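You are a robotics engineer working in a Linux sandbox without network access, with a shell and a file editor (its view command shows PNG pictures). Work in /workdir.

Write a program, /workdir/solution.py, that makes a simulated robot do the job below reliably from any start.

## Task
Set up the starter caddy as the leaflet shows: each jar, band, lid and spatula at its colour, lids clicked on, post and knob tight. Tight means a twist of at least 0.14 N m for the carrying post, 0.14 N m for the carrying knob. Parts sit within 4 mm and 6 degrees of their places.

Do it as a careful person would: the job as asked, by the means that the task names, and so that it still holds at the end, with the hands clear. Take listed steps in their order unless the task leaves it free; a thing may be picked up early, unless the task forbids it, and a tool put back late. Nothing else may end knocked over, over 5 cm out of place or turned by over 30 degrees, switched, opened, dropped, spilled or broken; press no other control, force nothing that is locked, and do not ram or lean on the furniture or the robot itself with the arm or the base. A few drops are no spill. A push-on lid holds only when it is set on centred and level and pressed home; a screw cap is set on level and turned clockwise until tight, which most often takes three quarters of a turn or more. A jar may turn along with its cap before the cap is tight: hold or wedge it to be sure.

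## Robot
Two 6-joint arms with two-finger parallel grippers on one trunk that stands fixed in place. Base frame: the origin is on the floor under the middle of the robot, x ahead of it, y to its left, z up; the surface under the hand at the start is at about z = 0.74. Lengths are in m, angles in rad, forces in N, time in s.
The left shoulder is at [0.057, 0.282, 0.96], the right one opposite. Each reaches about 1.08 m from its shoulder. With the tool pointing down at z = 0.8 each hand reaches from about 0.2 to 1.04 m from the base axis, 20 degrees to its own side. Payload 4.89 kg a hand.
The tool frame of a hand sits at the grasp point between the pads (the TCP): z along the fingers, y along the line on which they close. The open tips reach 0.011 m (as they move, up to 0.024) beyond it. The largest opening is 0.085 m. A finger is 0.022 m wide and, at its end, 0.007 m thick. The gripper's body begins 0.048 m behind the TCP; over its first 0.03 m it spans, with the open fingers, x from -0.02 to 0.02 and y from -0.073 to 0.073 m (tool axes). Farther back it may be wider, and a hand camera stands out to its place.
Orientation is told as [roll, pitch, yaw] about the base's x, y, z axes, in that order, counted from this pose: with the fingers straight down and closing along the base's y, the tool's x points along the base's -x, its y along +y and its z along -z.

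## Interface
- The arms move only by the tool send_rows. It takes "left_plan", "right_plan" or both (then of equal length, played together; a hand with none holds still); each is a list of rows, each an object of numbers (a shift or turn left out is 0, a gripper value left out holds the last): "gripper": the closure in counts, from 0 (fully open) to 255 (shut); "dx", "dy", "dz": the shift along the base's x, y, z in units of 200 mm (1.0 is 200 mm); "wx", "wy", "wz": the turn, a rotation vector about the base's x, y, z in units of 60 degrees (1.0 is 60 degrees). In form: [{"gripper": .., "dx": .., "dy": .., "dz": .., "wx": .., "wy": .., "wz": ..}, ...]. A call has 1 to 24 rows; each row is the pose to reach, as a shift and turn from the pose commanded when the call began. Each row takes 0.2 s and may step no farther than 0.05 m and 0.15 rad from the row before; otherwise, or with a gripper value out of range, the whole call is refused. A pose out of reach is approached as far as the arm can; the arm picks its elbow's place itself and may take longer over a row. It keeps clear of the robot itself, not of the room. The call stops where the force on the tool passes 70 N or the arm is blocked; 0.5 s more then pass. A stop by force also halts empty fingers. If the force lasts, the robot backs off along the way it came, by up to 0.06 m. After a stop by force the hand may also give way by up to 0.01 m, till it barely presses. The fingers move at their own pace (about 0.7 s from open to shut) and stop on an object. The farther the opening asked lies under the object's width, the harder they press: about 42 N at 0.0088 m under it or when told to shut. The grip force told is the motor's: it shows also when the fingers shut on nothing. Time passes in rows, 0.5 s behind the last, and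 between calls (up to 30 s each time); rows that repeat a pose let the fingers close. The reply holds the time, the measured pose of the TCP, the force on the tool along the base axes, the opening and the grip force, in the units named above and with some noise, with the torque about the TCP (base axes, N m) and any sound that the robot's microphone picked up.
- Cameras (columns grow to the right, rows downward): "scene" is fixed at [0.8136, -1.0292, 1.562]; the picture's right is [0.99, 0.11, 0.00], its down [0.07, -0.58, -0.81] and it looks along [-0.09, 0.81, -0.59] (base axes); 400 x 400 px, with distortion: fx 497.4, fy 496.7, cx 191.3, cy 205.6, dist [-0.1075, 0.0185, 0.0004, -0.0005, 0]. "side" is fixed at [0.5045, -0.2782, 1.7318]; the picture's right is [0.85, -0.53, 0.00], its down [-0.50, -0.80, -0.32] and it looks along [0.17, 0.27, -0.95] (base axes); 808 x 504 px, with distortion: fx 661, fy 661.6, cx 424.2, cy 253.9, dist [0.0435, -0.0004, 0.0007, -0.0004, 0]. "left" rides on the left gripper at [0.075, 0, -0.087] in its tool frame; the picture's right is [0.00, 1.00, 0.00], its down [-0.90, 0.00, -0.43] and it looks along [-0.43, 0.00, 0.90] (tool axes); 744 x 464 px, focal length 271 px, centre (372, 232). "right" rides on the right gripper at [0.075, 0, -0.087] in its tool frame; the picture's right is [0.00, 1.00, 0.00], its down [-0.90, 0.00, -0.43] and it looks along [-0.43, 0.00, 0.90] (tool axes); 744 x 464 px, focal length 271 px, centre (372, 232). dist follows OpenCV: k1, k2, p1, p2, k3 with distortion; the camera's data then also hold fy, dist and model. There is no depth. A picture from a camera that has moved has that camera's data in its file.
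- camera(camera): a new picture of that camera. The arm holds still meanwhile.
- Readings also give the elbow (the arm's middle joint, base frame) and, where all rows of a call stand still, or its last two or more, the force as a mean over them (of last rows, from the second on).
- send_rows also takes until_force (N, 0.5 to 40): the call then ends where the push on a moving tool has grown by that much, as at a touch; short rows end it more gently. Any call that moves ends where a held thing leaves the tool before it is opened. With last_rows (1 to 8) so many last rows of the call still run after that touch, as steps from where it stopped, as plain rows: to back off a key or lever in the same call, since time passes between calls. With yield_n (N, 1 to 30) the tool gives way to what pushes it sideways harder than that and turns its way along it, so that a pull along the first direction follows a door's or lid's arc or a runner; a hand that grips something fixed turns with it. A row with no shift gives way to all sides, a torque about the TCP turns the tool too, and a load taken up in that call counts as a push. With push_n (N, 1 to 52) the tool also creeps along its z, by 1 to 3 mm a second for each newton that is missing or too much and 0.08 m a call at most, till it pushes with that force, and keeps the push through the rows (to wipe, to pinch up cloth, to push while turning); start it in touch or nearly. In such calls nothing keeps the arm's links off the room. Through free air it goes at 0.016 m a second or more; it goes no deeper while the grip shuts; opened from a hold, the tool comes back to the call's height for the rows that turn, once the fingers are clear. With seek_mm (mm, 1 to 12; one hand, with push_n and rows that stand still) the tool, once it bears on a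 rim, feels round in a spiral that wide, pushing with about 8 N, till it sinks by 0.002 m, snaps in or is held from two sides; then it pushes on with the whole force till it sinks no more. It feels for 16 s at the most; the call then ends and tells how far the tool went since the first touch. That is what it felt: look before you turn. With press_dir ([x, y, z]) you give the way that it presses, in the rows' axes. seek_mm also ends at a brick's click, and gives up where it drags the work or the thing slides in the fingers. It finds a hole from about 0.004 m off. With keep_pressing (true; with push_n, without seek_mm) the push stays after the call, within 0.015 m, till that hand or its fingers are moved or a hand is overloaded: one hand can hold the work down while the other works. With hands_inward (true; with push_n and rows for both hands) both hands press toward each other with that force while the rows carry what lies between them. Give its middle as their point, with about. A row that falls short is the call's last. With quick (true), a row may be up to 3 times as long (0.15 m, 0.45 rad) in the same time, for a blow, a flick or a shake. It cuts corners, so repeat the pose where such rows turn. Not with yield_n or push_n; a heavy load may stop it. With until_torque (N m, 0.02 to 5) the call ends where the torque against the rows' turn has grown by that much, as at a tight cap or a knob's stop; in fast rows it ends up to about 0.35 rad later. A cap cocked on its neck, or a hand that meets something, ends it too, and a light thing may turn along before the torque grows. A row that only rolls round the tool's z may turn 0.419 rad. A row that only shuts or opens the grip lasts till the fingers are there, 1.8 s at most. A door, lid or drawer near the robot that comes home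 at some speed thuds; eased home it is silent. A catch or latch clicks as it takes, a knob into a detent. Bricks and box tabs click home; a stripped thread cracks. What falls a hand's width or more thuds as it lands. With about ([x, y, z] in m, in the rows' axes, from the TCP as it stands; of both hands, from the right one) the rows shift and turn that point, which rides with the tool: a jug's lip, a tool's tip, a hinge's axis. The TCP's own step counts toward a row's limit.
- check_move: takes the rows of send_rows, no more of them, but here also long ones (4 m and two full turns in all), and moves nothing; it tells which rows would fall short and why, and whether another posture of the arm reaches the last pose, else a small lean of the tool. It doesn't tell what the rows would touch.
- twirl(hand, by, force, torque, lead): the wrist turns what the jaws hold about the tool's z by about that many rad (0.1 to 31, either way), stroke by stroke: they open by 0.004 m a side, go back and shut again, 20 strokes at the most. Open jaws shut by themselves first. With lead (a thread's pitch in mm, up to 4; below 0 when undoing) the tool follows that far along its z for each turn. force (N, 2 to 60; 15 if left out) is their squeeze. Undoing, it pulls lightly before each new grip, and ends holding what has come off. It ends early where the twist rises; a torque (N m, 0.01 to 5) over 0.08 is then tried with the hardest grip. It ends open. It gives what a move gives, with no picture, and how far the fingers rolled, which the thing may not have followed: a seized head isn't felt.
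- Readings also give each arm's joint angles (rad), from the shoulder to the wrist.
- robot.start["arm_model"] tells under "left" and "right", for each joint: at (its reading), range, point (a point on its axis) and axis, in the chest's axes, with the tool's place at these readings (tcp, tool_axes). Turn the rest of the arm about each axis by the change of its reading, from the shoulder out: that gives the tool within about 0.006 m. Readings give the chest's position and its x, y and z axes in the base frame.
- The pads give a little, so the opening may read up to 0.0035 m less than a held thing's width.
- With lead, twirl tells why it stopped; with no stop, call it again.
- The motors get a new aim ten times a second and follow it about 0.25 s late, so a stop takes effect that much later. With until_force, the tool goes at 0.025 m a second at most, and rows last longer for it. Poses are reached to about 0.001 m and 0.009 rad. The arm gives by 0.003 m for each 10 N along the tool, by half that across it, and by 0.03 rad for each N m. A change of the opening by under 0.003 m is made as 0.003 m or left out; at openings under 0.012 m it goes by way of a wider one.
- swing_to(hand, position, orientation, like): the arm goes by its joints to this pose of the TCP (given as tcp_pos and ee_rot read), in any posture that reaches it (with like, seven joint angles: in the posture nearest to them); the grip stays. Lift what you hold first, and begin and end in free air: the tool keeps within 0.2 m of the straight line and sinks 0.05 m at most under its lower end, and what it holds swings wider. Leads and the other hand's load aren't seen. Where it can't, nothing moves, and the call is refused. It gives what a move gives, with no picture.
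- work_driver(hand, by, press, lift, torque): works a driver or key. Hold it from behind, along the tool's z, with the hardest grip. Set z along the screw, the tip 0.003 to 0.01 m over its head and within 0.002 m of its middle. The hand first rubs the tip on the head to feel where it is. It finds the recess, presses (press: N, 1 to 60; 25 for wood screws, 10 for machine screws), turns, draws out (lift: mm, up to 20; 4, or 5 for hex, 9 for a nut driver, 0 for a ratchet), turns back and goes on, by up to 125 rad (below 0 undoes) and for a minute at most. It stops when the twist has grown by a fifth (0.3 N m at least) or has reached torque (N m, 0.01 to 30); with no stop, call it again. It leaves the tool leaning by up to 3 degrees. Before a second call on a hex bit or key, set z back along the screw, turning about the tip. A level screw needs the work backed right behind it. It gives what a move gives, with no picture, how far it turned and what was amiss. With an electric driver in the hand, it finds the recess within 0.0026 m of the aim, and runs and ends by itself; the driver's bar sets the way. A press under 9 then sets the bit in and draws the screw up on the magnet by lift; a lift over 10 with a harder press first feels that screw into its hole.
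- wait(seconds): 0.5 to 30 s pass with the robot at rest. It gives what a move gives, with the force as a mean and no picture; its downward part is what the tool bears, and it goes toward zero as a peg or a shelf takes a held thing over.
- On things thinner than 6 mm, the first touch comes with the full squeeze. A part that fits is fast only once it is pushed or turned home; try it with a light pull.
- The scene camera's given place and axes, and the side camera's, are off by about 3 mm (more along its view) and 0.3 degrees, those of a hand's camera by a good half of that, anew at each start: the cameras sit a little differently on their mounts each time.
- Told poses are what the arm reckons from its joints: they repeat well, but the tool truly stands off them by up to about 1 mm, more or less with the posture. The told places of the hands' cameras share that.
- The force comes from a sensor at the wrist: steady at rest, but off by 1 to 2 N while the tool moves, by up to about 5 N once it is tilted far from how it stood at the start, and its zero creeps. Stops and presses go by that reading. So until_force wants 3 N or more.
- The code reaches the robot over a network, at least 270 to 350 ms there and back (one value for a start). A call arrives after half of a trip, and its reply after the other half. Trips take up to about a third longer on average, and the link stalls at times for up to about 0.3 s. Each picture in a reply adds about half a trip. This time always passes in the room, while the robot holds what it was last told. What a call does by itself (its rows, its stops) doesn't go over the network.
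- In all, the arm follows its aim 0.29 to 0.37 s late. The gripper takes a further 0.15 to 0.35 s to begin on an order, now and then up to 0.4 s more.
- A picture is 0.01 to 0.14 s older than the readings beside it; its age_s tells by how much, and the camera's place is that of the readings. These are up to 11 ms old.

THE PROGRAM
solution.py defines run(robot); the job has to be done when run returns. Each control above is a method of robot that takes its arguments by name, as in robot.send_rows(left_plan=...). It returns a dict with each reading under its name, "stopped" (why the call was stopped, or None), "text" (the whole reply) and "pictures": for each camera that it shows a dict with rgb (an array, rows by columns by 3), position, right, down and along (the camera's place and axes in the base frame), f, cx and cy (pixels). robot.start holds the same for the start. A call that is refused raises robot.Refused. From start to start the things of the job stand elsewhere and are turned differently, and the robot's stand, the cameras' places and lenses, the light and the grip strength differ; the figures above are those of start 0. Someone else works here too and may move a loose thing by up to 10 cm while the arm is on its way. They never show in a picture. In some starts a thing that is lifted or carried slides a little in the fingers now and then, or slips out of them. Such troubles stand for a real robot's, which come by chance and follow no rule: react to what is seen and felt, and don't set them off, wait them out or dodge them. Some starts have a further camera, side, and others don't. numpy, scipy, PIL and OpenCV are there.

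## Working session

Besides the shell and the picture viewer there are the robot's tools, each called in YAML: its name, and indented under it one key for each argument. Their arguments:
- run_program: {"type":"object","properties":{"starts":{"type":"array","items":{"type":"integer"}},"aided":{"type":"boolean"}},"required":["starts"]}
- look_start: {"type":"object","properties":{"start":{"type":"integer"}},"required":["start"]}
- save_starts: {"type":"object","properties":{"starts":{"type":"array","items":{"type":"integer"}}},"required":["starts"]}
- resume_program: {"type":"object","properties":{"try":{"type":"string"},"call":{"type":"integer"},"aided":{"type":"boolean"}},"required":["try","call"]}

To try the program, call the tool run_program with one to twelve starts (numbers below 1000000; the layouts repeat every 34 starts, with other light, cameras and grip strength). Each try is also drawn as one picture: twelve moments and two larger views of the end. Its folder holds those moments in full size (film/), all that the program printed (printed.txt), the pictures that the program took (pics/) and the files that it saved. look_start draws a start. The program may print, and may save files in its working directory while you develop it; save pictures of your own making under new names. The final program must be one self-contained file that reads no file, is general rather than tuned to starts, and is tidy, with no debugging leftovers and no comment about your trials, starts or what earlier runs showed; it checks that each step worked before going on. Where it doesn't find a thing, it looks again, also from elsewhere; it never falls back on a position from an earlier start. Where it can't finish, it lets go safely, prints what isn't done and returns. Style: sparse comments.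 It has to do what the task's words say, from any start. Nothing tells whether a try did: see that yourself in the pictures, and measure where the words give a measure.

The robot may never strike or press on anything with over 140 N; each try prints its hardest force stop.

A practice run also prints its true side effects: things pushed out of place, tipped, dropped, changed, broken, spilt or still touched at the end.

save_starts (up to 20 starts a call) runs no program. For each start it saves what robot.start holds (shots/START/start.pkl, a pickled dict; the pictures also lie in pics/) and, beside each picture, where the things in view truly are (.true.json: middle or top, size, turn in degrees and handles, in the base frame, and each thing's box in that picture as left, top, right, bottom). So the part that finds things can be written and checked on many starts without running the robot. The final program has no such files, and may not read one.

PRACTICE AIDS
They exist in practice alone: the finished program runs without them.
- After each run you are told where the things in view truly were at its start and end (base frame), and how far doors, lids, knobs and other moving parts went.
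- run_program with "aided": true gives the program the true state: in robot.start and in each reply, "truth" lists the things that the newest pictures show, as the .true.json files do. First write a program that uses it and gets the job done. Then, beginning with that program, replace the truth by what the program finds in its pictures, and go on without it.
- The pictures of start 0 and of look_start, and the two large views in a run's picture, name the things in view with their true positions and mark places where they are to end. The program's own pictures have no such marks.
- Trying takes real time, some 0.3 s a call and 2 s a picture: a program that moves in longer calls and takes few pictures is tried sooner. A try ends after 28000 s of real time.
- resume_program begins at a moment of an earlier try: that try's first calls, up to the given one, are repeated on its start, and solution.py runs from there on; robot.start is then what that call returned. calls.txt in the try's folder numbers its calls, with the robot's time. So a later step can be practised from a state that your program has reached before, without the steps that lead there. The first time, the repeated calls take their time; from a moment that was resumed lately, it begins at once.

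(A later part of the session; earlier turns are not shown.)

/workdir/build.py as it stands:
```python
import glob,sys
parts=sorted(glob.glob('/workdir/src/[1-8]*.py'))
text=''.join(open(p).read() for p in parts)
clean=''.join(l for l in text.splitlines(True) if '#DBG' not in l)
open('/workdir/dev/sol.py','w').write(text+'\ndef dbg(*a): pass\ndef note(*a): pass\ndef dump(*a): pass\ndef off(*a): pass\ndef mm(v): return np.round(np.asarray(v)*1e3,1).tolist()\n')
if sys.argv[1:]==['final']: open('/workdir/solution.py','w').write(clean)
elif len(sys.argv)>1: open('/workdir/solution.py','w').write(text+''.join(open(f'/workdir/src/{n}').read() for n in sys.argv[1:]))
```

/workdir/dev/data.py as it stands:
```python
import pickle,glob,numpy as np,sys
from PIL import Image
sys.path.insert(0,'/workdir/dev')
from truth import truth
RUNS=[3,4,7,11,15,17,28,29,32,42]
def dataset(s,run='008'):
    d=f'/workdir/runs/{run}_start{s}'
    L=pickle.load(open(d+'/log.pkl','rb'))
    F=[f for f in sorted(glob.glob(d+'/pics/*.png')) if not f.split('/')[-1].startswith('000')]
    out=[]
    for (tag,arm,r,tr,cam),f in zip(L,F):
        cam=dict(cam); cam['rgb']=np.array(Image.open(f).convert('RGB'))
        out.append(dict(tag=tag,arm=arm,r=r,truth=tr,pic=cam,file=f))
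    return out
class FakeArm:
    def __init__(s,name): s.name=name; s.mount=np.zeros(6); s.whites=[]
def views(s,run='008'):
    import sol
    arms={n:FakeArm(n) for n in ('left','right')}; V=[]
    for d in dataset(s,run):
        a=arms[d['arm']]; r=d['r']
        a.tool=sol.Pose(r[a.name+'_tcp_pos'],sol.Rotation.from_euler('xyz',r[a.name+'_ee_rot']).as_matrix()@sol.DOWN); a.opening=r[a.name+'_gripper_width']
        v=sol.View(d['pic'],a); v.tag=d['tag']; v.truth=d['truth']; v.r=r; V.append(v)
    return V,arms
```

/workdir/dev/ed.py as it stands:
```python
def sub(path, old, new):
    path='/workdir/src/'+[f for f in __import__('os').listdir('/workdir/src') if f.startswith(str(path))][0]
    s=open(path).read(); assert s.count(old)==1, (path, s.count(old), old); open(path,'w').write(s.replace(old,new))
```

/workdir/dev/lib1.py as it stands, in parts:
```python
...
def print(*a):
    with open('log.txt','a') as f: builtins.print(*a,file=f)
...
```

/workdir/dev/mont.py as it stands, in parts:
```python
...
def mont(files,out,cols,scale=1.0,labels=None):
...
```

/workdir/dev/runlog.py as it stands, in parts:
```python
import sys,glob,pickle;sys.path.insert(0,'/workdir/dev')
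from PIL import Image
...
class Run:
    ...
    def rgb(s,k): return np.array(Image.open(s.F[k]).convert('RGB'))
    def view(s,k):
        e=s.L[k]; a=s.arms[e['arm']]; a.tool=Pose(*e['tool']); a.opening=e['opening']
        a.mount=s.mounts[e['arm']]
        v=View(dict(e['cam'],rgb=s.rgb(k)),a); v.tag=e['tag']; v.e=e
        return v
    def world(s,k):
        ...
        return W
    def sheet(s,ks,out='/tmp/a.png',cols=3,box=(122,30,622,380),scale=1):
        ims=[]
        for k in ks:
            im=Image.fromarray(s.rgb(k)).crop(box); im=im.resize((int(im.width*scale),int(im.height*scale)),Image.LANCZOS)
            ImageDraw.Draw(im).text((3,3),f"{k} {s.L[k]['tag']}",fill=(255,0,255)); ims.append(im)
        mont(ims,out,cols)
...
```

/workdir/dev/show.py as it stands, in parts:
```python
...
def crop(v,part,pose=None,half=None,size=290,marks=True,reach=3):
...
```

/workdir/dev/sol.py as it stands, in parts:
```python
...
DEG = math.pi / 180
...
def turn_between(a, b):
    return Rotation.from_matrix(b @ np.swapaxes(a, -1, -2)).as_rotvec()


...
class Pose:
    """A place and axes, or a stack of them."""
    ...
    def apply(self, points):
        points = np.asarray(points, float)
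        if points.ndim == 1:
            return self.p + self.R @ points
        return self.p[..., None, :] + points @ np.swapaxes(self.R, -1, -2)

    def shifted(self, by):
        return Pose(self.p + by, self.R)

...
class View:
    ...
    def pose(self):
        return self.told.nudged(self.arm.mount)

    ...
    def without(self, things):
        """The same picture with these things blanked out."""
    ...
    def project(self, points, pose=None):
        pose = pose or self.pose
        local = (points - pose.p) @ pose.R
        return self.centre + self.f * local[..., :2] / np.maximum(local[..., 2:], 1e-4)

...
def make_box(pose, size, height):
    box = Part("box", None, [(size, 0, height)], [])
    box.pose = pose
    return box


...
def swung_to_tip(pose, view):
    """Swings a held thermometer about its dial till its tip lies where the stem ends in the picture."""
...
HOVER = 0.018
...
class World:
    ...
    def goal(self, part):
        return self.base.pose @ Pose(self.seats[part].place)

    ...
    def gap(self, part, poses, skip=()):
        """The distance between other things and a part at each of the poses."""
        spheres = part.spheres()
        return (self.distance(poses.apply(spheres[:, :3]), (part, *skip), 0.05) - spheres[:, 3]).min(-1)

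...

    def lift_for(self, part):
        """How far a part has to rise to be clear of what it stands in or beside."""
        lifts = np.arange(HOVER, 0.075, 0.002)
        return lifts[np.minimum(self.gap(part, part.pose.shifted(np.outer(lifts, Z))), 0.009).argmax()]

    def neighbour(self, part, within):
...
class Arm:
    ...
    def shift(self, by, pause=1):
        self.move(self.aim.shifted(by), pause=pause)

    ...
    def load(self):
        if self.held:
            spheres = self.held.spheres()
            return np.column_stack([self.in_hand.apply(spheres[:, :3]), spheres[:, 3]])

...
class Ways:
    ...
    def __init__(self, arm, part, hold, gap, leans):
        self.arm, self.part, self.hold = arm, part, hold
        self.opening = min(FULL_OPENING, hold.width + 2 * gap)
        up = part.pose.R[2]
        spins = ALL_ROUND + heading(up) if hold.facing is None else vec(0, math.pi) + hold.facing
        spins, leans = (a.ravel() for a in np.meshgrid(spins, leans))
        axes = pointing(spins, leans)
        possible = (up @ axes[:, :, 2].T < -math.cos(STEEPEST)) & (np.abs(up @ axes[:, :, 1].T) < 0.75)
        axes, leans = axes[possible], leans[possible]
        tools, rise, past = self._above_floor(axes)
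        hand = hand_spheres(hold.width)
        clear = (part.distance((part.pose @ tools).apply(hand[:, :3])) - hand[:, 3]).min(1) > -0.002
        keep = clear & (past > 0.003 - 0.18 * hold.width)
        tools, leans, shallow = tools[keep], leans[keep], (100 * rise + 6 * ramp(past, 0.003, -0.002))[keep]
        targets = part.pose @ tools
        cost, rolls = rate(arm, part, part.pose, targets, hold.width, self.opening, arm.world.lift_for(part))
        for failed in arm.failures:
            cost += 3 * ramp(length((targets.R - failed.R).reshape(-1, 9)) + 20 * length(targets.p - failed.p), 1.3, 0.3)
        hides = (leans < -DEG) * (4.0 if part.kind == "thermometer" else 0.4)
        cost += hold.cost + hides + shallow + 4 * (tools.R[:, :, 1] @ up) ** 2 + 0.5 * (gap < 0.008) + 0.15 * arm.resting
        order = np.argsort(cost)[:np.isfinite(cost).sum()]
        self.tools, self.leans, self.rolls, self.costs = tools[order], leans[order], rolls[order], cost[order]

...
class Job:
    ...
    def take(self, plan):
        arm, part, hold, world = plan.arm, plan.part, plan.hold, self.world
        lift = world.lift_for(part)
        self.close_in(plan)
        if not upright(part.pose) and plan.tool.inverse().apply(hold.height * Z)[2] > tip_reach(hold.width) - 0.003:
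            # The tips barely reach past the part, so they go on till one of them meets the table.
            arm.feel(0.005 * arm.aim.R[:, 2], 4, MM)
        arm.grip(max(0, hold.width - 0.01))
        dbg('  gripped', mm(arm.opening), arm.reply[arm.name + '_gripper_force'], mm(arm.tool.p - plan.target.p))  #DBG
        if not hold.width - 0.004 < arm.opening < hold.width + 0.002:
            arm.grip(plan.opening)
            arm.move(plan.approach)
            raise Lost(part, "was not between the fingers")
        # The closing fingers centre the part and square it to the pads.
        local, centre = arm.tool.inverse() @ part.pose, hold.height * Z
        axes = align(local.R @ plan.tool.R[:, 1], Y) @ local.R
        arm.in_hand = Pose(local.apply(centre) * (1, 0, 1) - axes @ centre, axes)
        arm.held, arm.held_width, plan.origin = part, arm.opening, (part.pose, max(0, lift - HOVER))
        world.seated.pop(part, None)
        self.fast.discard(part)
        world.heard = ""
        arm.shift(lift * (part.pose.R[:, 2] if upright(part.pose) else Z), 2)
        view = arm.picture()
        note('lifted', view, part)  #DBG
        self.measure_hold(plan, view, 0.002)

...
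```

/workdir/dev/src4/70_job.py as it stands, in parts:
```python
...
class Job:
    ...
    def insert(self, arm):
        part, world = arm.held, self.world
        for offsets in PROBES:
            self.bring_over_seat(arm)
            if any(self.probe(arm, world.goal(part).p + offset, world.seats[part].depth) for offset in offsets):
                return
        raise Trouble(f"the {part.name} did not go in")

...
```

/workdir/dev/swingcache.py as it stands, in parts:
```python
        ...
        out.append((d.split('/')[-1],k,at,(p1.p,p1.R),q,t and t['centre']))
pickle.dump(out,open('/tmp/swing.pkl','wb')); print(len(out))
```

```bash
cd /workdir; python - <<'E'
import sys; sys.path.insert(0,'dev')
from ed import sub
sub(40,'''    def lift_for(self, part):
        """How far a part has to rise to be clear of what it stands in or beside."""
        lifts = np.arange(HOVER, 0.075, 0.002)
        return lifts[np.minimum(self.gap(part, part.pose.shifted(np.outer(lifts, Z))), 0.009).argmax()]
''','''    def depth_of(self, part):
        """How far a part has to rise to be out of what it stands in or beside."""
        depths = np.arange(0, 0.06, 0.002)
        return depths[np.minimum(self.gap(part, part.pose.shifted(np.outer(depths + 0.01, Z))), 0.009).argmax()]
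''')
sub(60,'arm.world.lift_for(part))','arm.world.depth_of(part) + HOVER)')
sub(70,'lift = world.lift_for(part)','depth = world.depth_of(part)')
sub(70,'(part.pose, max(0, lift - HOVER))','(part.pose, depth)')
sub(70,'arm.shift(lift * (part.pose.R','arm.shift((depth + HOVER) * (part.pose.R')
E
python build.py
cat > dev/swingtest.py <<'E'
import sys;sys.path.insert(0,'/workdir/dev')
from runlog import *
import sol
C=pickle.load(open('/tmp/swing.pkl','rb')); R={}; ims=[]
for name,k,at,p,q,t in C:
    if name not in R: R={name:Run(name)}
    r=R[name]; v=r.view(k); W=r.world(k); th=W.thermometer; p=Pose(*p)
    v2=v.without([make_box(W.goal(th).shifted(0.022*Z),(0.001,0.001),0)])
    s=swung_to_tip(p,v2); a=turn_between(p.R,s.R)@v.tool.R[:,1]/DEG
    er=lambda p: np.round((np.array(t)-p.apply(0.055*Z))@v.tool.R*1e3,1) if t is not None else ''
    lean=math.degrees(math.acos(-(v.tool.R.T@p.R)[2,2]))
    print(name[1:].replace('_start','.'),k,at,'lean',round(lean),'q',round(q,2),'swing',round(a,1),er(p),er(s),flush=True)
    tip=v.project(p.p); x,y=np.round(tip).astype(int)
    im=Image.fromarray(r.rgb(k)).crop((x-16,y-32,x+16,y+32)).resize((128,256),Image.BICUBIC); d=ImageDraw.Draw(im)
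    for pt,c in ((tip,(255,0,255)),(v.project(s.p),(0,255,255))):
        u=(pt-(x-16,y-32)+0.5)*4; d.line((0,u[1],30,u[1]),fill=c) if c[0] else d.line((98,u[1],128,u[1]),fill=c)
    d.text((3,3),name[-3:]+f' {a:.1f}',fill=(255,255,255)); ims.append(im)
mont(ims,'/tmp/a.png',11)
E
python dev/swingtest.py
```

```text
19.39 130 0.078 lean 53 q 0.89 swing 2.6 [ 0.1  0.3 -3.2] [-1.2  0.3 -1.4]
19.39 140 0.078 lean 52 q 0.94 swing 1.2 [-0.4  0.4 -0.7] [-1.   0.4  0.1]
19.39 149 0.105 lean 0 q 0.85 swing -0.2 [ 0.4 -0.7  0.2] [ 0.6 -0.7  0.2]
19.50 152 0.105 lean 41 q 0.76 swing 0.3 [-1.   0.8  0.9] [-1.2  0.8  1.1]
19.52 189 0.105 lean 45 q 0.74 swing 1.0 [ 0.8  1.  -0.4] [0.1 1.  0.2]
19.59 249 0.105 lean 45 q 0.71 swing -0.3 [ 0.5 -0.4 -0.6] [ 0.7 -0.4 -0.8]
19.59 262 0.105 lean 0 q 0.83 swing -6.6 [ 0.5 -2.4 -0. ] [ 6.2 -2.4  0.3]
19.60 129 0.105 lean 45 q 0.72 swing 5.4 [ 4.4  1.1 -8.8] [ 1.2  1.1 -5.3]
19.67 136 0.105 lean 53 q 0.84 swing 0.9 [ 0.5 -0.6 -0.3] [ 0.  -0.6  0.3]
19.67 150 0.105 lean 1 q 0.86 swing 1.8 [3.  0.1 0. ] [1.5 0.1 0. ]
19.67 160 0.105 lean 1 q 0.85 swing -0.4 [ 0.4 -0.2 -0.1] [ 0.8 -0.2 -0.1]
19.71 153 0.105 lean 41 q 0.74 swing -1.1 [ 0.7 -0.4  0.2] [ 1.4 -0.4 -0.4]
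19.72 123 0.078 lean 52 q 0.89 swing 2.8 [0.2 0.8 0.6] [-1.2  0.8  2.5]
19.72 133 0.078 lean 52 q 0.94 swing 2.5 [1.3 0.7 0.9] [-0.   0.7  2.7]
19.72 143 0.105 lean 0 q 0.91 swing 2.0 [ 2.1  1.  -0.6] [ 0.3  1.  -0.6]
19.79 517 0.105 lean 53 q 0.76 swing 0.5 [-2. -1.  2.] [-2.3 -1.   2.4]
19.96 127 0.105 lean 41 q 0.74 swing 0.1 [-1.1  1.1  0.5] [-1.2  1.1  0.5]
22.110 168 0.105 lean 45 q 0.76 swing 0.5  
22.111 117 0.105 lean 8 q 0.9 swing -0.3  
22.112 123 0.105 lean 8 q 0.88 swing 0.3  
22.113 122 0.105 lean 41 q 0.84 swing 1.2  
22.115 119 0.105 lean 15 q 0.96 swing 0.3  
22.117 166 0.105 lean 45 q 0.83 swing -0.3  
22.118 117 0.105 lean 41 q 0.77 swing 0.6  
22.121 125 0.105 lean 53 q 0.52 swing 0.1  
22.123 184 0.105 lean 8 q 0.91 swing -0.2  
22.125 116 0.105 lean 1 q 0.89 swing -0.3  
22.127 125 0.105 lean 46 q 0.76 swing 0.3  
22.132 117 0.105 lean 1 q 0.86 swing -0.2  
23.136 160 0.105 lean 30 q 0.83 swing 0.6  
23.137 116 0.105 lean 38 q 0.86 swing 0.7  
23.138 116 0.105 lean 0 q 0.89 swing 0.5  
23.139 131 0.105 lean 37 q 0.79 swing 3.1  
23.140 116 0.105 lean 38 q 0.8 swing 0.1  
23.141 124 0.078 lean 53 q 0.8 swing 4.1  
23.142 117 0.105 lean 1 q 0.82 swing -0.3  
23.143 123 0.105 lean 45 q 0.81 swing 10.8  
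23.143 134 0.105 lean 45 q 0.81 swing 0.3  
23.153 126 0.105 lean 45 q 0.78 swing 10.6  
23.153 137 0.105 lean 45 q 0.87 swing 10.2  
23.153 148 0.105 lean 45 q 0.89 swing 10.7  
23.154 126 0.105 lean 45 q 0.87 swing 0.7  
23.165 117 0.105 lean 0 q 0.88 swing 2.6  
```

View /tmp/a.png

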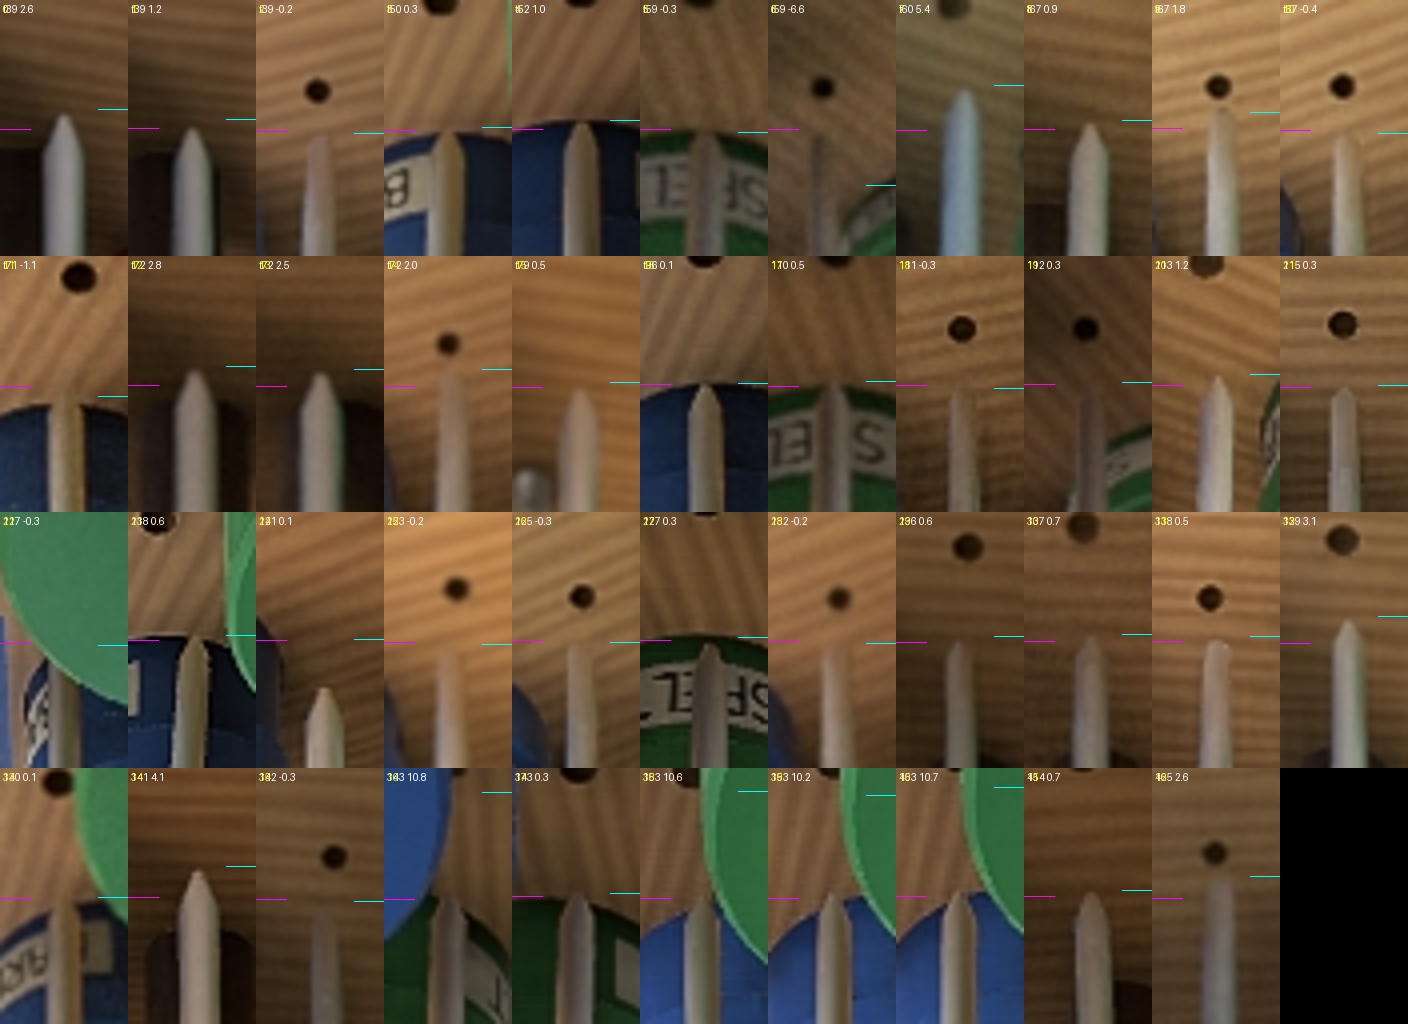

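```bash
cd /workdir; for r in 023_start141 023_start139 023_start165 023_start136; do echo == $r; grep -v "cand\|^found\|  base" runs/$r/log.txt | sed -n '/^thermometer/,$p' | grep -v "confirm [^t]\|locate" | cut -c1-170 | head -22; done
```

```text
== 023_start141
thermometer t 1412 right lean 52 w 5.0 23.0 cost 6.6 
  sight 121 0.73 0.67 [-1.8, 0.6, 0.0] tilt [-985.4, -53.7]
  gripped 4.8 29.6 [0.3, 0.5, 0.8]
  hold 123 0.89 [-0.4, -0.4, 0.0] 0.2 
  hold 124 0.8 [0.0, -0.1, -0.0] 0.5 
  swing 4.1 
  hold 125 0.96 [0.0, 0.8, -0.0] 0.7 
  swing 0.6 
  probe [0.0, 0.0] [-0.0, 0.3] 4 True height -0.2 of 22.0 [-0.4, -0.1] [2.9, -1.0, 1.9]
  prop [-0.6, 1.0, -0.0] [-0.2, -7.3, 104.7] [2.6, -1.5, 1.4]
  confirm thermometer 126 0.86 0.77 [0.4, -0.7, 0.1] [-5.2, 7.7] mid [0.3, 0.8]  
  confirm thermometer 127 0.89 0.73 [0.3, 0.8, 0.2] [-62.2, -65.4] mid [-0.2, -3.3]  
cpu 82
== 023_start139
thermometer t 1425 right lean 112 w 5.0 23.0 cost 9.5 HALFWAY
  sight 119 0.75 0.75 [-0.4, 1.2, 0.0] tilt [919.5, 358.3]
  gripped 4.8 23.3 [-0.3, 0.2, -0.1]
  hold 121 0.8 [-0.5, 0.4, -0.0] 0.4 
  hold 122 0.54 [-0.0, 1.5, 0.0] 1.0 
  probe [0.0, 0.0] [-0.1, 0.5] 4 True height 0.2 of 0.0 [0.0, 0.2] [-1.0, 0.3, -0.5]
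  close [123, 124, 125, 126, 127] 0.7 [494.4, 199.7, 741.4] 81 
thermometer t 1501 left lean 38 w 36.0 54.0 cost 2.7 
  sight 128 0.88 0.65 [2.4, 1.5, 0.0] tilt [401.6, 901.4]
  gripped 35.2 20.7 [-0.1, -0.2, 0.1]
  hold 130 0.71 [-2.6, -0.7, 3.8] 0.3 
  hold 131 0.79 [0.0, -0.6, -0.0] 0.3 
  swing 3.1 
  hold 132 0.78 [0.7, 0.2, 0.6] 0.3 
  swing -0.1 
  probe [0.0, 0.0] [0.3, 0.4] 4 True height -1.6 of 22.0 [0.6, -0.0] [-1.1, -0.4, 2.1]
  prop [0.5, 1.7, 1.1] [0.2, -6.6, 105.8] [4.9, 6.0, 8.2]
  confirm thermometer 133 0.86 0.81 [0.3, -0.1, -0.1] [-53.7, -49.4] mid [0.1, -3.0]  
  confirm thermometer 134 0.86 0.76 [0.2, 0.2, 0.5] [-59.1, -62.5] mid [0.1, -3.5]  
cpu 92
== 023_start165
thermometer t 1402 right lean 0 w 36.0 54.0 cost 0.5 
  sight 114 0.82 0.64 [2.3, -0.3, 0.1] tilt [-40.9, 35.7]
  gripped 36.0 31.1 [0.3, -0.1, 0.0]
  hold 116 0.76 [-0.3, -0.9, 0.0] 0.4 
  hold 117 0.88 [-0.1, 0.6, -0.0] 0.4 
  swing 3.0 
  hold 118 0.92 [0.1, 0.1, 0.1] 0.1 
  swing -0.1 
  probe [0.0, 0.0] [0.3, 0.1] 4 True height -0.1 of 22.0 [0.5, 0.4] [-0.3, -0.2, 0.6]
  prop [0.2, 0.9, 0.1] [0.2, -7.5, 104.8] [-0.2, 0.4, -0.1]
  confirm thermometer 119 0.9 0.79 [0.2, 0.1, -0.9] [17.1, -76.4] mid [0.1, -3.4]  
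TROUBLE the red spatula stands askew
  confirm thermometer 120 0.9 0.71 [0.9, 0.2, -0.2] [10.9, -86.3] mid [0.4, -3.9]  
red spatula t 1469 right lean 0 w 6.0 24.0 cost 0.0 
  sight 124 0.64 0.61 [-0.1, -0.6, -0.0] tilt [4.3, -10.4]
  gripped 6.1 34.4 [-0.3, 0.3, 0.9]
  hold 126 0.81 [-1.0, -0.3, -0.0] 0.1 
  hold 127 0.84 [-0.0, 0.2, -0.0] 0.3 
  probe [0.0, 0.0] [-0.3, -0.1] 4 True height -1.0 of 22.0 [0.1, 0.0] [-1.2, 0.8, 0.9]
  confirm thermometer 129 0.91 0.7 [0.5, 0.0, 0.0] [4.8, -87.0] mid [0.5, -4.0]  
cpu 71
== 023_start136
thermometer t 1724 right lean 30 w 36.0 54.0 cost 6.6 
  sight 157 0.83 0.65 [0.2, 0.8, 0.0] tilt [-430.7, 887.9]
  gripped 35.9 22.0 [-0.2, 0.1, 0.2]
  hold 159 0.75 [0.4, -0.6, 0.0] 0.3 
  hold 160 0.83 [0.0, -0.5, 0.1] 0.2 
  swing 0.6 
  probe [0.0, 0.0] [0.2, -0.2] 4 True height 22.2 of 22.0 [0.6, 0.2] [-1.8, 0.2, -0.6]
  hold 161 0.85 [-0.1, -0.1, 0.0] 0.5 
  swing 0.3 
  probe [0.0, 0.0] [0.3, -0.5] 4 True height 0.5 of 22.0 [-0.1, -0.8] [-1.7, 0.0, 0.3]
  prop [0.1, 0.9, 0.4] [0.1, -7.3, 105.1] [-1.4, 0.7, 0.3]
  confirm thermometer 162 0.83 0.8 [0.5, -0.1, -0.4] [-52.2, -48.5] mid [0.3, -2.8]  
  confirm thermometer 163 0.89 0.74 [0.5, -0.1, 0.2] [-60.3, -54.7] mid [0.3, -3.3]  
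cpu 126
```

```bash
cd /workdir; wc -l src/*.py; cat src/35_find.py
```

```text
   201 src/10_base.py
   116 src/20_view.py
   226 src/25_outline.py
   158 src/30_parts.py
   255 src/35_find.py
   321 src/40_world.py
   208 src/50_arm.py
   171 src/60_grasp.py
   490 src/70_job.py
    49 src/90_debug.py
     7 src/91_exp.py
    19 src/92_state.py
  2221 total


# ---------------------------------------------------------------- finding things

WORK_AREA = vec(0.2, -0.62), vec(1.2, 0.62)
ON_TABLE = vec(0.01, 0.01, 0, 0, 0, 0.1)


def grid(low, high, step, height=TABLE):
    xs, ys = np.arange(low[0], high[0] + 1e-6, step), np.arange(low[1], high[1] + 1e-6, step)
    return np.stack([*np.meshgrid(xs, ys), np.full((len(ys), len(xs)), height)], -1)


def square(middle, half):
    return middle[:2] - half, middle[:2] + half


def coverage(views, mask, points):
    """How much the pictures show of one colour at these points."""
    total, seen = 0, 0.5
    for view in views:
        pixels = view.project(points)
        shown = view.open_at(pixels)
        total, seen = total + shown * view.mask_at(mask, pixels), seen + shown
    return total / seen


def promising(views, mask, area, height, size, step, most, allowed=None):
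    """The places at one height where a patch of a colour and size stands out most."""
    cells = grid(*area, step, height)
    share, wide = coverage(views, mask, cells), int(size / step) // 2 * 2 + 1
    share = (cv2.blur(share, (wide, wide)) - 0.7 * cv2.blur(share, (2 * wide + 5, 2 * wide + 5))).ravel()
    cells = cells.reshape(-1, 3)[np.argsort(-share)[:min((share > 0.02).sum(), 8 * most)]]
    return (cells[allowed(cells)] if allowed else cells)[:most]


def crossed(places, rotations, anchor=0.0):
    """Every rotation at every place, which lies on the thing's axis at the height `anchor`."""
    rotations = np.tile(rotations, (len(places), 1, 1)).reshape(-1, 3, 3)
    return Pose(np.repeat(places, len(rotations) // max(1, len(places)), 0) - anchor * rotations[:, :, 2], rotations)


def scores_of(outlines, poses, views, gap=2.5 * MM):
    chunks = [likeness(outlines, poses[k:k + 2000], views, gap) for k in range(0, len(poses.p) if views else 0, 2000)]
    return np.concatenate(chunks) if chunks else np.zeros(len(poses.p))


def best_of(outlines, poses, views, gap=2.5 * MM):
    scores = scores_of(outlines, poses, views, gap)
    return (poses[scores.argmax()], scores.max()) if len(scores) else (None, 0.0)


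def around(pose, span, step, turns=(0.0,), anchor=0.0):
    middle = pose.apply(anchor * Z)
    return crossed(grid(middle - span, middle + span, step, middle[2]).reshape(-1, 3), spin(np.array(turns)) @ pose.R, anchor)


def seeing(views, points):
    return [view for view in views if view.open_at(view.project(np.atleast_2d(points))).any()]


def find_base(base, views, area=WORK_AREA):
    places = promising(views, "wood", area, TABLE + BASE_TOP, 0.17, 8 * MM, 60) - BASE_TOP * Z
    pose, score = best_of(base.outlines, crossed(places, spin(np.arange(0, 360, 5) * DEG)), views, 5 * MM)
    if pose:
        pose, score = best_of(base.outlines, around(pose, 8 * MM, 2 * MM, np.arange(-4, 5) * DEG), views)
    return pose, score


def find_standing(part, views, area, allowed=None, floor=TABLE, axes=np.eye(3)):
    mask, anchor, size = part.clue
    places = promising(views, mask, area, floor + anchor, size, 3 * MM if size < 0.02 else 4 * MM, 900, allowed)
    pose, score = best_of(part.outlines, crossed(places, axes, anchor), seeing(views, places))
    return best_of(part.outlines, around(pose, 3 * MM, 1.5 * MM), views) if pose else (None, 0.0)


def find_stems(part, views, area, room):
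    """The likeliest poses of the thermometer on the table, best first; `room` gives the distance to other things."""
    outlines, spheres, found = part.outlines + STEM_ON_TABLE, part.spheres(), []
    for height, slope in ((0.0095, 9.3 * DEG), (0.0158, 2.5 * DEG)):
        places = promising(views, "metal", area, TABLE + height, 0.004, 3 * MM, 900, lambda at: room(at) > 0)
        chosen = seeing(views, places)
        poses = crossed(places, spin(np.arange(0, 360, 6) * DEG) @ turn((math.pi / 2 - slope) * Y), 0.05)
        poses = poses[np.argsort(-scores_of(STEM_ON_TABLE[:1], poses, chosen))[:5000]]
        poses = poses[(room(poses.apply(spheres[:, :3])) - spheres[:, 3]).min(1, initial=1) > -3 * MM]
        scores = scores_of(outlines, poses, chosen)
        for _ in range(6):
            if scores.max(initial=0) > 0:
                pose = poses[scores.argmax()]
                scores[(length(poses.p - pose.p) < 0.015) & (poses.R[:, :, 2] @ pose.R[:, 2] > 0.95)] = 0
                for span, step, wide in ((9 * MM, 3 * MM, 3 * DEG), (2 * MM, MM, DEG)):
                    pose, score = best_of(outlines, around(pose, span, step, np.arange(-2, 3) * wide, 0.05), chosen, 1.5 * MM)
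                found.append((score, pose))
    return [pose for _, pose in sorted(found, key=lambda row: -row[0])]


def directions(step):
    """Rotations that point z every way, about `step` apart, with y level."""
    rows = [spin(math.pi * spaced(math.ceil(2 * math.pi * math.sin(tilt) / step))) @ turn(tilt * Y)
            for tilt in np.arange(step / 2, math.pi, step)]
    return np.concatenate(rows)


def unrest(part, poses, room):
    """How far each pose is from one in which the part rests on something, without being in the table."""
    spheres = part.spheres()
    centres = poses.apply(spheres[:, :3])
    over_table = centres[..., 2] - TABLE - spheres[:, 3]
    gaps = np.maximum(0, np.minimum(room(centres) - spheres[:, 3], over_table))
    beside = (centres - centres.mean(1, keepdims=True)) @ radial(math.pi * spaced(8)).T
    return np.maximum((gaps[..., None] + 0.5 * np.maximum(0, -beside)).min(1).max(1), -over_table.min(1))


def find_anyhow(part, views, area, room):
    """The likeliest poses of a part that may lie or lean in any way; `room` gives the distance to other things."""
    mask, anchor, size = part.clue
    step, random = 4 * MM, np.random.default_rng(0)
    cells = np.stack([grid(*area, step, height) for height in TABLE + np.arange(0.003, 0.14, step)])
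    share, wide = coverage(views, mask, cells), round(size / step) // 2 * 2 + 1
    share = uniform_filter(share, wide, mode="nearest") - 0.7 * uniform_filter(share, 2 * wide + 5, mode="nearest")
    peaks = (share == maximum_filter(share, 7)) & (share > 0.03)
    peaks = cells[peaks][np.argsort(-share[peaks])[:6]]
    rotations = directions(12 * DEG if size > 0.02 else 8 * DEG)
    if part.kind == "spatula":
        rotations = np.concatenate([rotations @ spin(roll * DEG) for roll in (30, 90, 150)])
    starts, shift = [], max(3 * MM, size / 7)
    for peak in peaks:
        poses = crossed(peak + shift * np.vstack([np.zeros(3), np.eye(3), -np.eye(3)]), rotations, anchor)
        poses = poses[unrest(part, poses, room) < 0.01]
        scores = scores_of(part.outlines, poses, seeing(views, peak), max(2 * MM, size / 10))
        for _ in range(3 if len(scores) else 0):
            starts.append((scores.max(), poses[scores.argmax()]))
            scores[poses.R[:, :, 2] @ starts[-1][1].R[:, 2] > 0.85] = 0
    found = []
    for _, pose in sorted(starts, key=lambda row: -row[0])[:6]:
        for scale in (1.5, 1, 1, 0.7, 0.5, 0.35, 0.25, 0.15):
            jitter = random.normal(size=(400, 6)) * scale * np.linspace(0, 1, 400)[:, None]
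            poses = pose @ Pose(anchor * Z + jitter[:, :3] * shift, turn(jitter[:, 3:] * 10 * DEG)) @ Pose(-anchor * Z)
            scores = scores_of(part.outlines, poses, views, max(1.5 * MM, scale * size / 15))
            pose = poses[np.argmax(scores * ramp(unrest(part, poses, room), 0.04, 0.003))]
        found.append(pose)
    return found


def top_in(tools, part, pose):
    """The least z of a part in the frame of each tool."""
    spheres = part.spheres()
    return ((tools.inverse() @ pose).apply(spheres[:, :3])[..., 2] - spheres[:, 3]).min(-1)


def fit_held(part, pose, view, doubt, hidden, height):
    """The pose of a part held at a height, which may have slid down or turned; `doubt` is that of its place across."""
    pads = Pose(pose.apply(height * Z), view.tool.R)

    def turned(by):
        return Pose(pads.p, turn(by) @ pads.R) @ pads.inverse() @ pose

    # A thin part is not held square to the pads: it can rock.
    rock, hinge = 0.022 if part.kind in ("spatula", "thermometer") else 0.002, np.cross(pose.R[:, 2], pads.R[:, 1])
    rocked = [turned(angle * DEG * hinge) for angle in (0, -1.5, 1.5, -3, 3, -4.5, 4.5)[:7 if rock > 0.01 else 1]]
    rocking = np.abs(hinge @ pads.R) * rock
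    fits = [fit(part.outlines, start, [view], vec(doubt, 0.0005, 0.0003, *rocking + 0.002 * Y), hidden, pads) for start in rocked]
    best, quality = max(fits, key=lambda row: row[1] - length(turn_between(pose.R, row[0].R)))
    pose = turned(turn_between(pose.R, best.R) @ hinge * hinge)
    guesses = [(down, 0, vec(max(doubt, 0.001), 0.0005, 0.002, *rocking + 0.004 * Y)) for down in (0.002, 0.0045, 0.007, 0.011, 0.015)]
    guesses += [(down, angle * DEG, vec(0.0015, 0.0005, 0.002, *rocking + 0.04 * Y))
                for angle in (-3, 3, -7, 7, -12, 12, -18, 18) for down in (0.0, 0.004, 0.008)]

    def unlikely(down, angle):
        return 0.04 + 8 * abs(down) + 0.1 * (abs(angle) > DEG) + 0.6 * abs(angle)

    for down, angle, spread in guesses:
        if quality + unlikely(down, angle) < 0.95:
            moved, share = fit(part.outlines, turned(angle * pads.R[:, 1]).shifted(-down * Z), [view], spread, hidden, pads)
            share -= unlikely(length(moved.apply(height * Z) - pads.p), length(turn_between(pose.R, moved.R)))
            if share > quality and top_in(view.tool, part, moved) < tip_reach(view.opening) - 0.002:
                best, quality = moved, share
    return best, quality


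def swung_to_tip(pose, view):
    """Swings a held thermometer about its dial till its tip lies where the stem ends in the picture."""
    tip, dial = view.project(pose.apply(np.array([0 * DIAL, DIAL])))
    along, scale = unit(tip - dial), view.f / length(pose.p - view.pose.p)
    steps = np.arange(max(-35, 45 - length(tip - dial)), 35, 0.5)
    if len(steps) < 90:
        return pose
    across = np.append(np.linspace(-1.6, 1.6, 5) * MM * scale, vec(-1, 1) * (2.2 * MM * scale + 2))
    pixels = tip + np.outer(across, along[::-1] * (1, -1))[:, None] + np.outer(steps, along)
    colour = np.log(np.maximum(view.sample(pixels), 1e-3))
    colour -= 0.5 * colour.mean(-1, keepdims=True)
    sides_of_stem = np.concatenate([colour[5:], colour[5:].mean(0, keepdims=True)])
    distinct = length(colour[:5, None] - sides_of_stem).min(1).max(0) + 0.01
    stem = np.clip(2 * np.log(distinct / min(0.2, 2 * np.percentile(distinct, 20))), -0.6, 1)
    stem[~view.open_at(pixels[2])] = -0.3
    angles, pivot = np.arange(-20, 20, 0.1), Pose(pose.apply(DIAL), view.tool.R)
    poses = pivot @ Pose(np.zeros(3), turn(np.outer(angles * DEG, Y))) @ pivot.inverse() @ pose
    covered = np.interp((view.project(poses.p) - tip) @ along, steps + 0.25, np.cumsum(stem) / 2)
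    return poses[np.argmax(covered - np.log1p((angles / 0.7) ** 2))]


def raised_points(views):
    """Textured spots that two pictures agree on, in space."""
    sift, features = cv2.SIFT_create(1200, contrastThreshold=0.02), []
    for view in views:
        keys, looks = sift.detectAndCompute(cv2.cvtColor(view.rgb, cv2.COLOR_RGB2GRAY), view.free)
        if len(keys) > 10:
            features.append((view.pose.p, view.rays(np.array([key.pt for key in keys])), unit(np.sqrt(looks))))
    points = [np.zeros((0, 3))]
    for (eye, rays, looks), (other_eye, other_rays, other_looks) in itertools.combinations(features, 2):
        apart = other_eye - eye
        alike = (np.abs(unit(np.cross(rays, apart)) @ other_rays.T) < 0.012) * (looks @ other_looks.T)
        match, best = alike.argmax(1), alike.max(1)
        alike[np.arange(len(match)), match] = 0
        cos = dot(rays, other_rays[match])
        depth = (rays @ apart - cos * (other_rays[match] @ apart)) / (1 - cos ** 2 + 1e-9)
        good = (best > 0.88) & (1 - best < 0.7 * (1 - alike.max(1))) & (cos < 0.99) & (depth > 0.08)
        points.append((eye + rays * depth[:, None])[good])
    points = np.vstack(points)
    return points[(points[:, 2] > TABLE + 0.035) & (points[:, 2] < TABLE + 0.3)]


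def leaning_plane(points, headings):
    """The leaflet's plane with the most points on it (x along its foot, y up its face), and those points' x."""
    backward = radial(headings)
    depth = backward @ points.T - (points[:, 2] - TABLE) * math.tan(LEAN_OF_LEAFLETS)
    votes = np.array([np.histogram(row, 500, (0, 2))[0] for row in depth], np.float32)
    way, step = np.unravel_index(cv2.blur(votes, (3, 1)).argmax(), votes.shape)
    plane = Pose(backward[way] * (step + 0.5) * 0.004 + TABLE * Z,
                 spin(headings[way] - math.pi / 2) @ turn((math.pi / 2 - LEAN_OF_LEAFLETS) * X))

    def moved(x):
        return Pose(plane.p + x[0] * backward[way], spin(x[1]) @ plane.R)

    plane = moved(adjust(lambda x: moved(x).inverse().apply(points)[:, 2] / MM, vec(0.02, 0.03), np.zeros(2), 4, 5))
    local = plane.inverse().apply(points)
    return plane @ Pose(0.1515 * Y), local[np.abs(local[:, 2]) < 0.006, 0]


def find_leaflets(views):
    """The caddy's leaflet, placed by its coloured top view, and any other that stands in line with it."""
    points = raised_points(views)
    plane, spread = leaning_plane(points, np.arange(-90, 91) * DEG)
    if len(spread) < 25:
        return []
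    first = make_leaflet()
    first.pose, _ = best_of(first.outlines, plane @ Pose(np.outer(np.median(spread) + np.arange(-0.2, 0.2, 0.002), X)), views)
    leaflets, local = [first], first.pose.inverse().apply(points)
    for side in (-1, 1):
        beside = points[(side * local[:, 0] > 0.24) & (np.abs(local[:, 2]) < 0.15)]
        plane, spread = leaning_plane(beside, heading(-first.pose.R[:, 2]) + np.arange(-12, 13) * DEG)
        if len(spread) >= 8:
            leaflets.append(make_leaflet())
            leaflets[-1].pose = plane @ Pose((np.sort(spread * side)[1] + 0.17) * side * X)
    return leaflets
```

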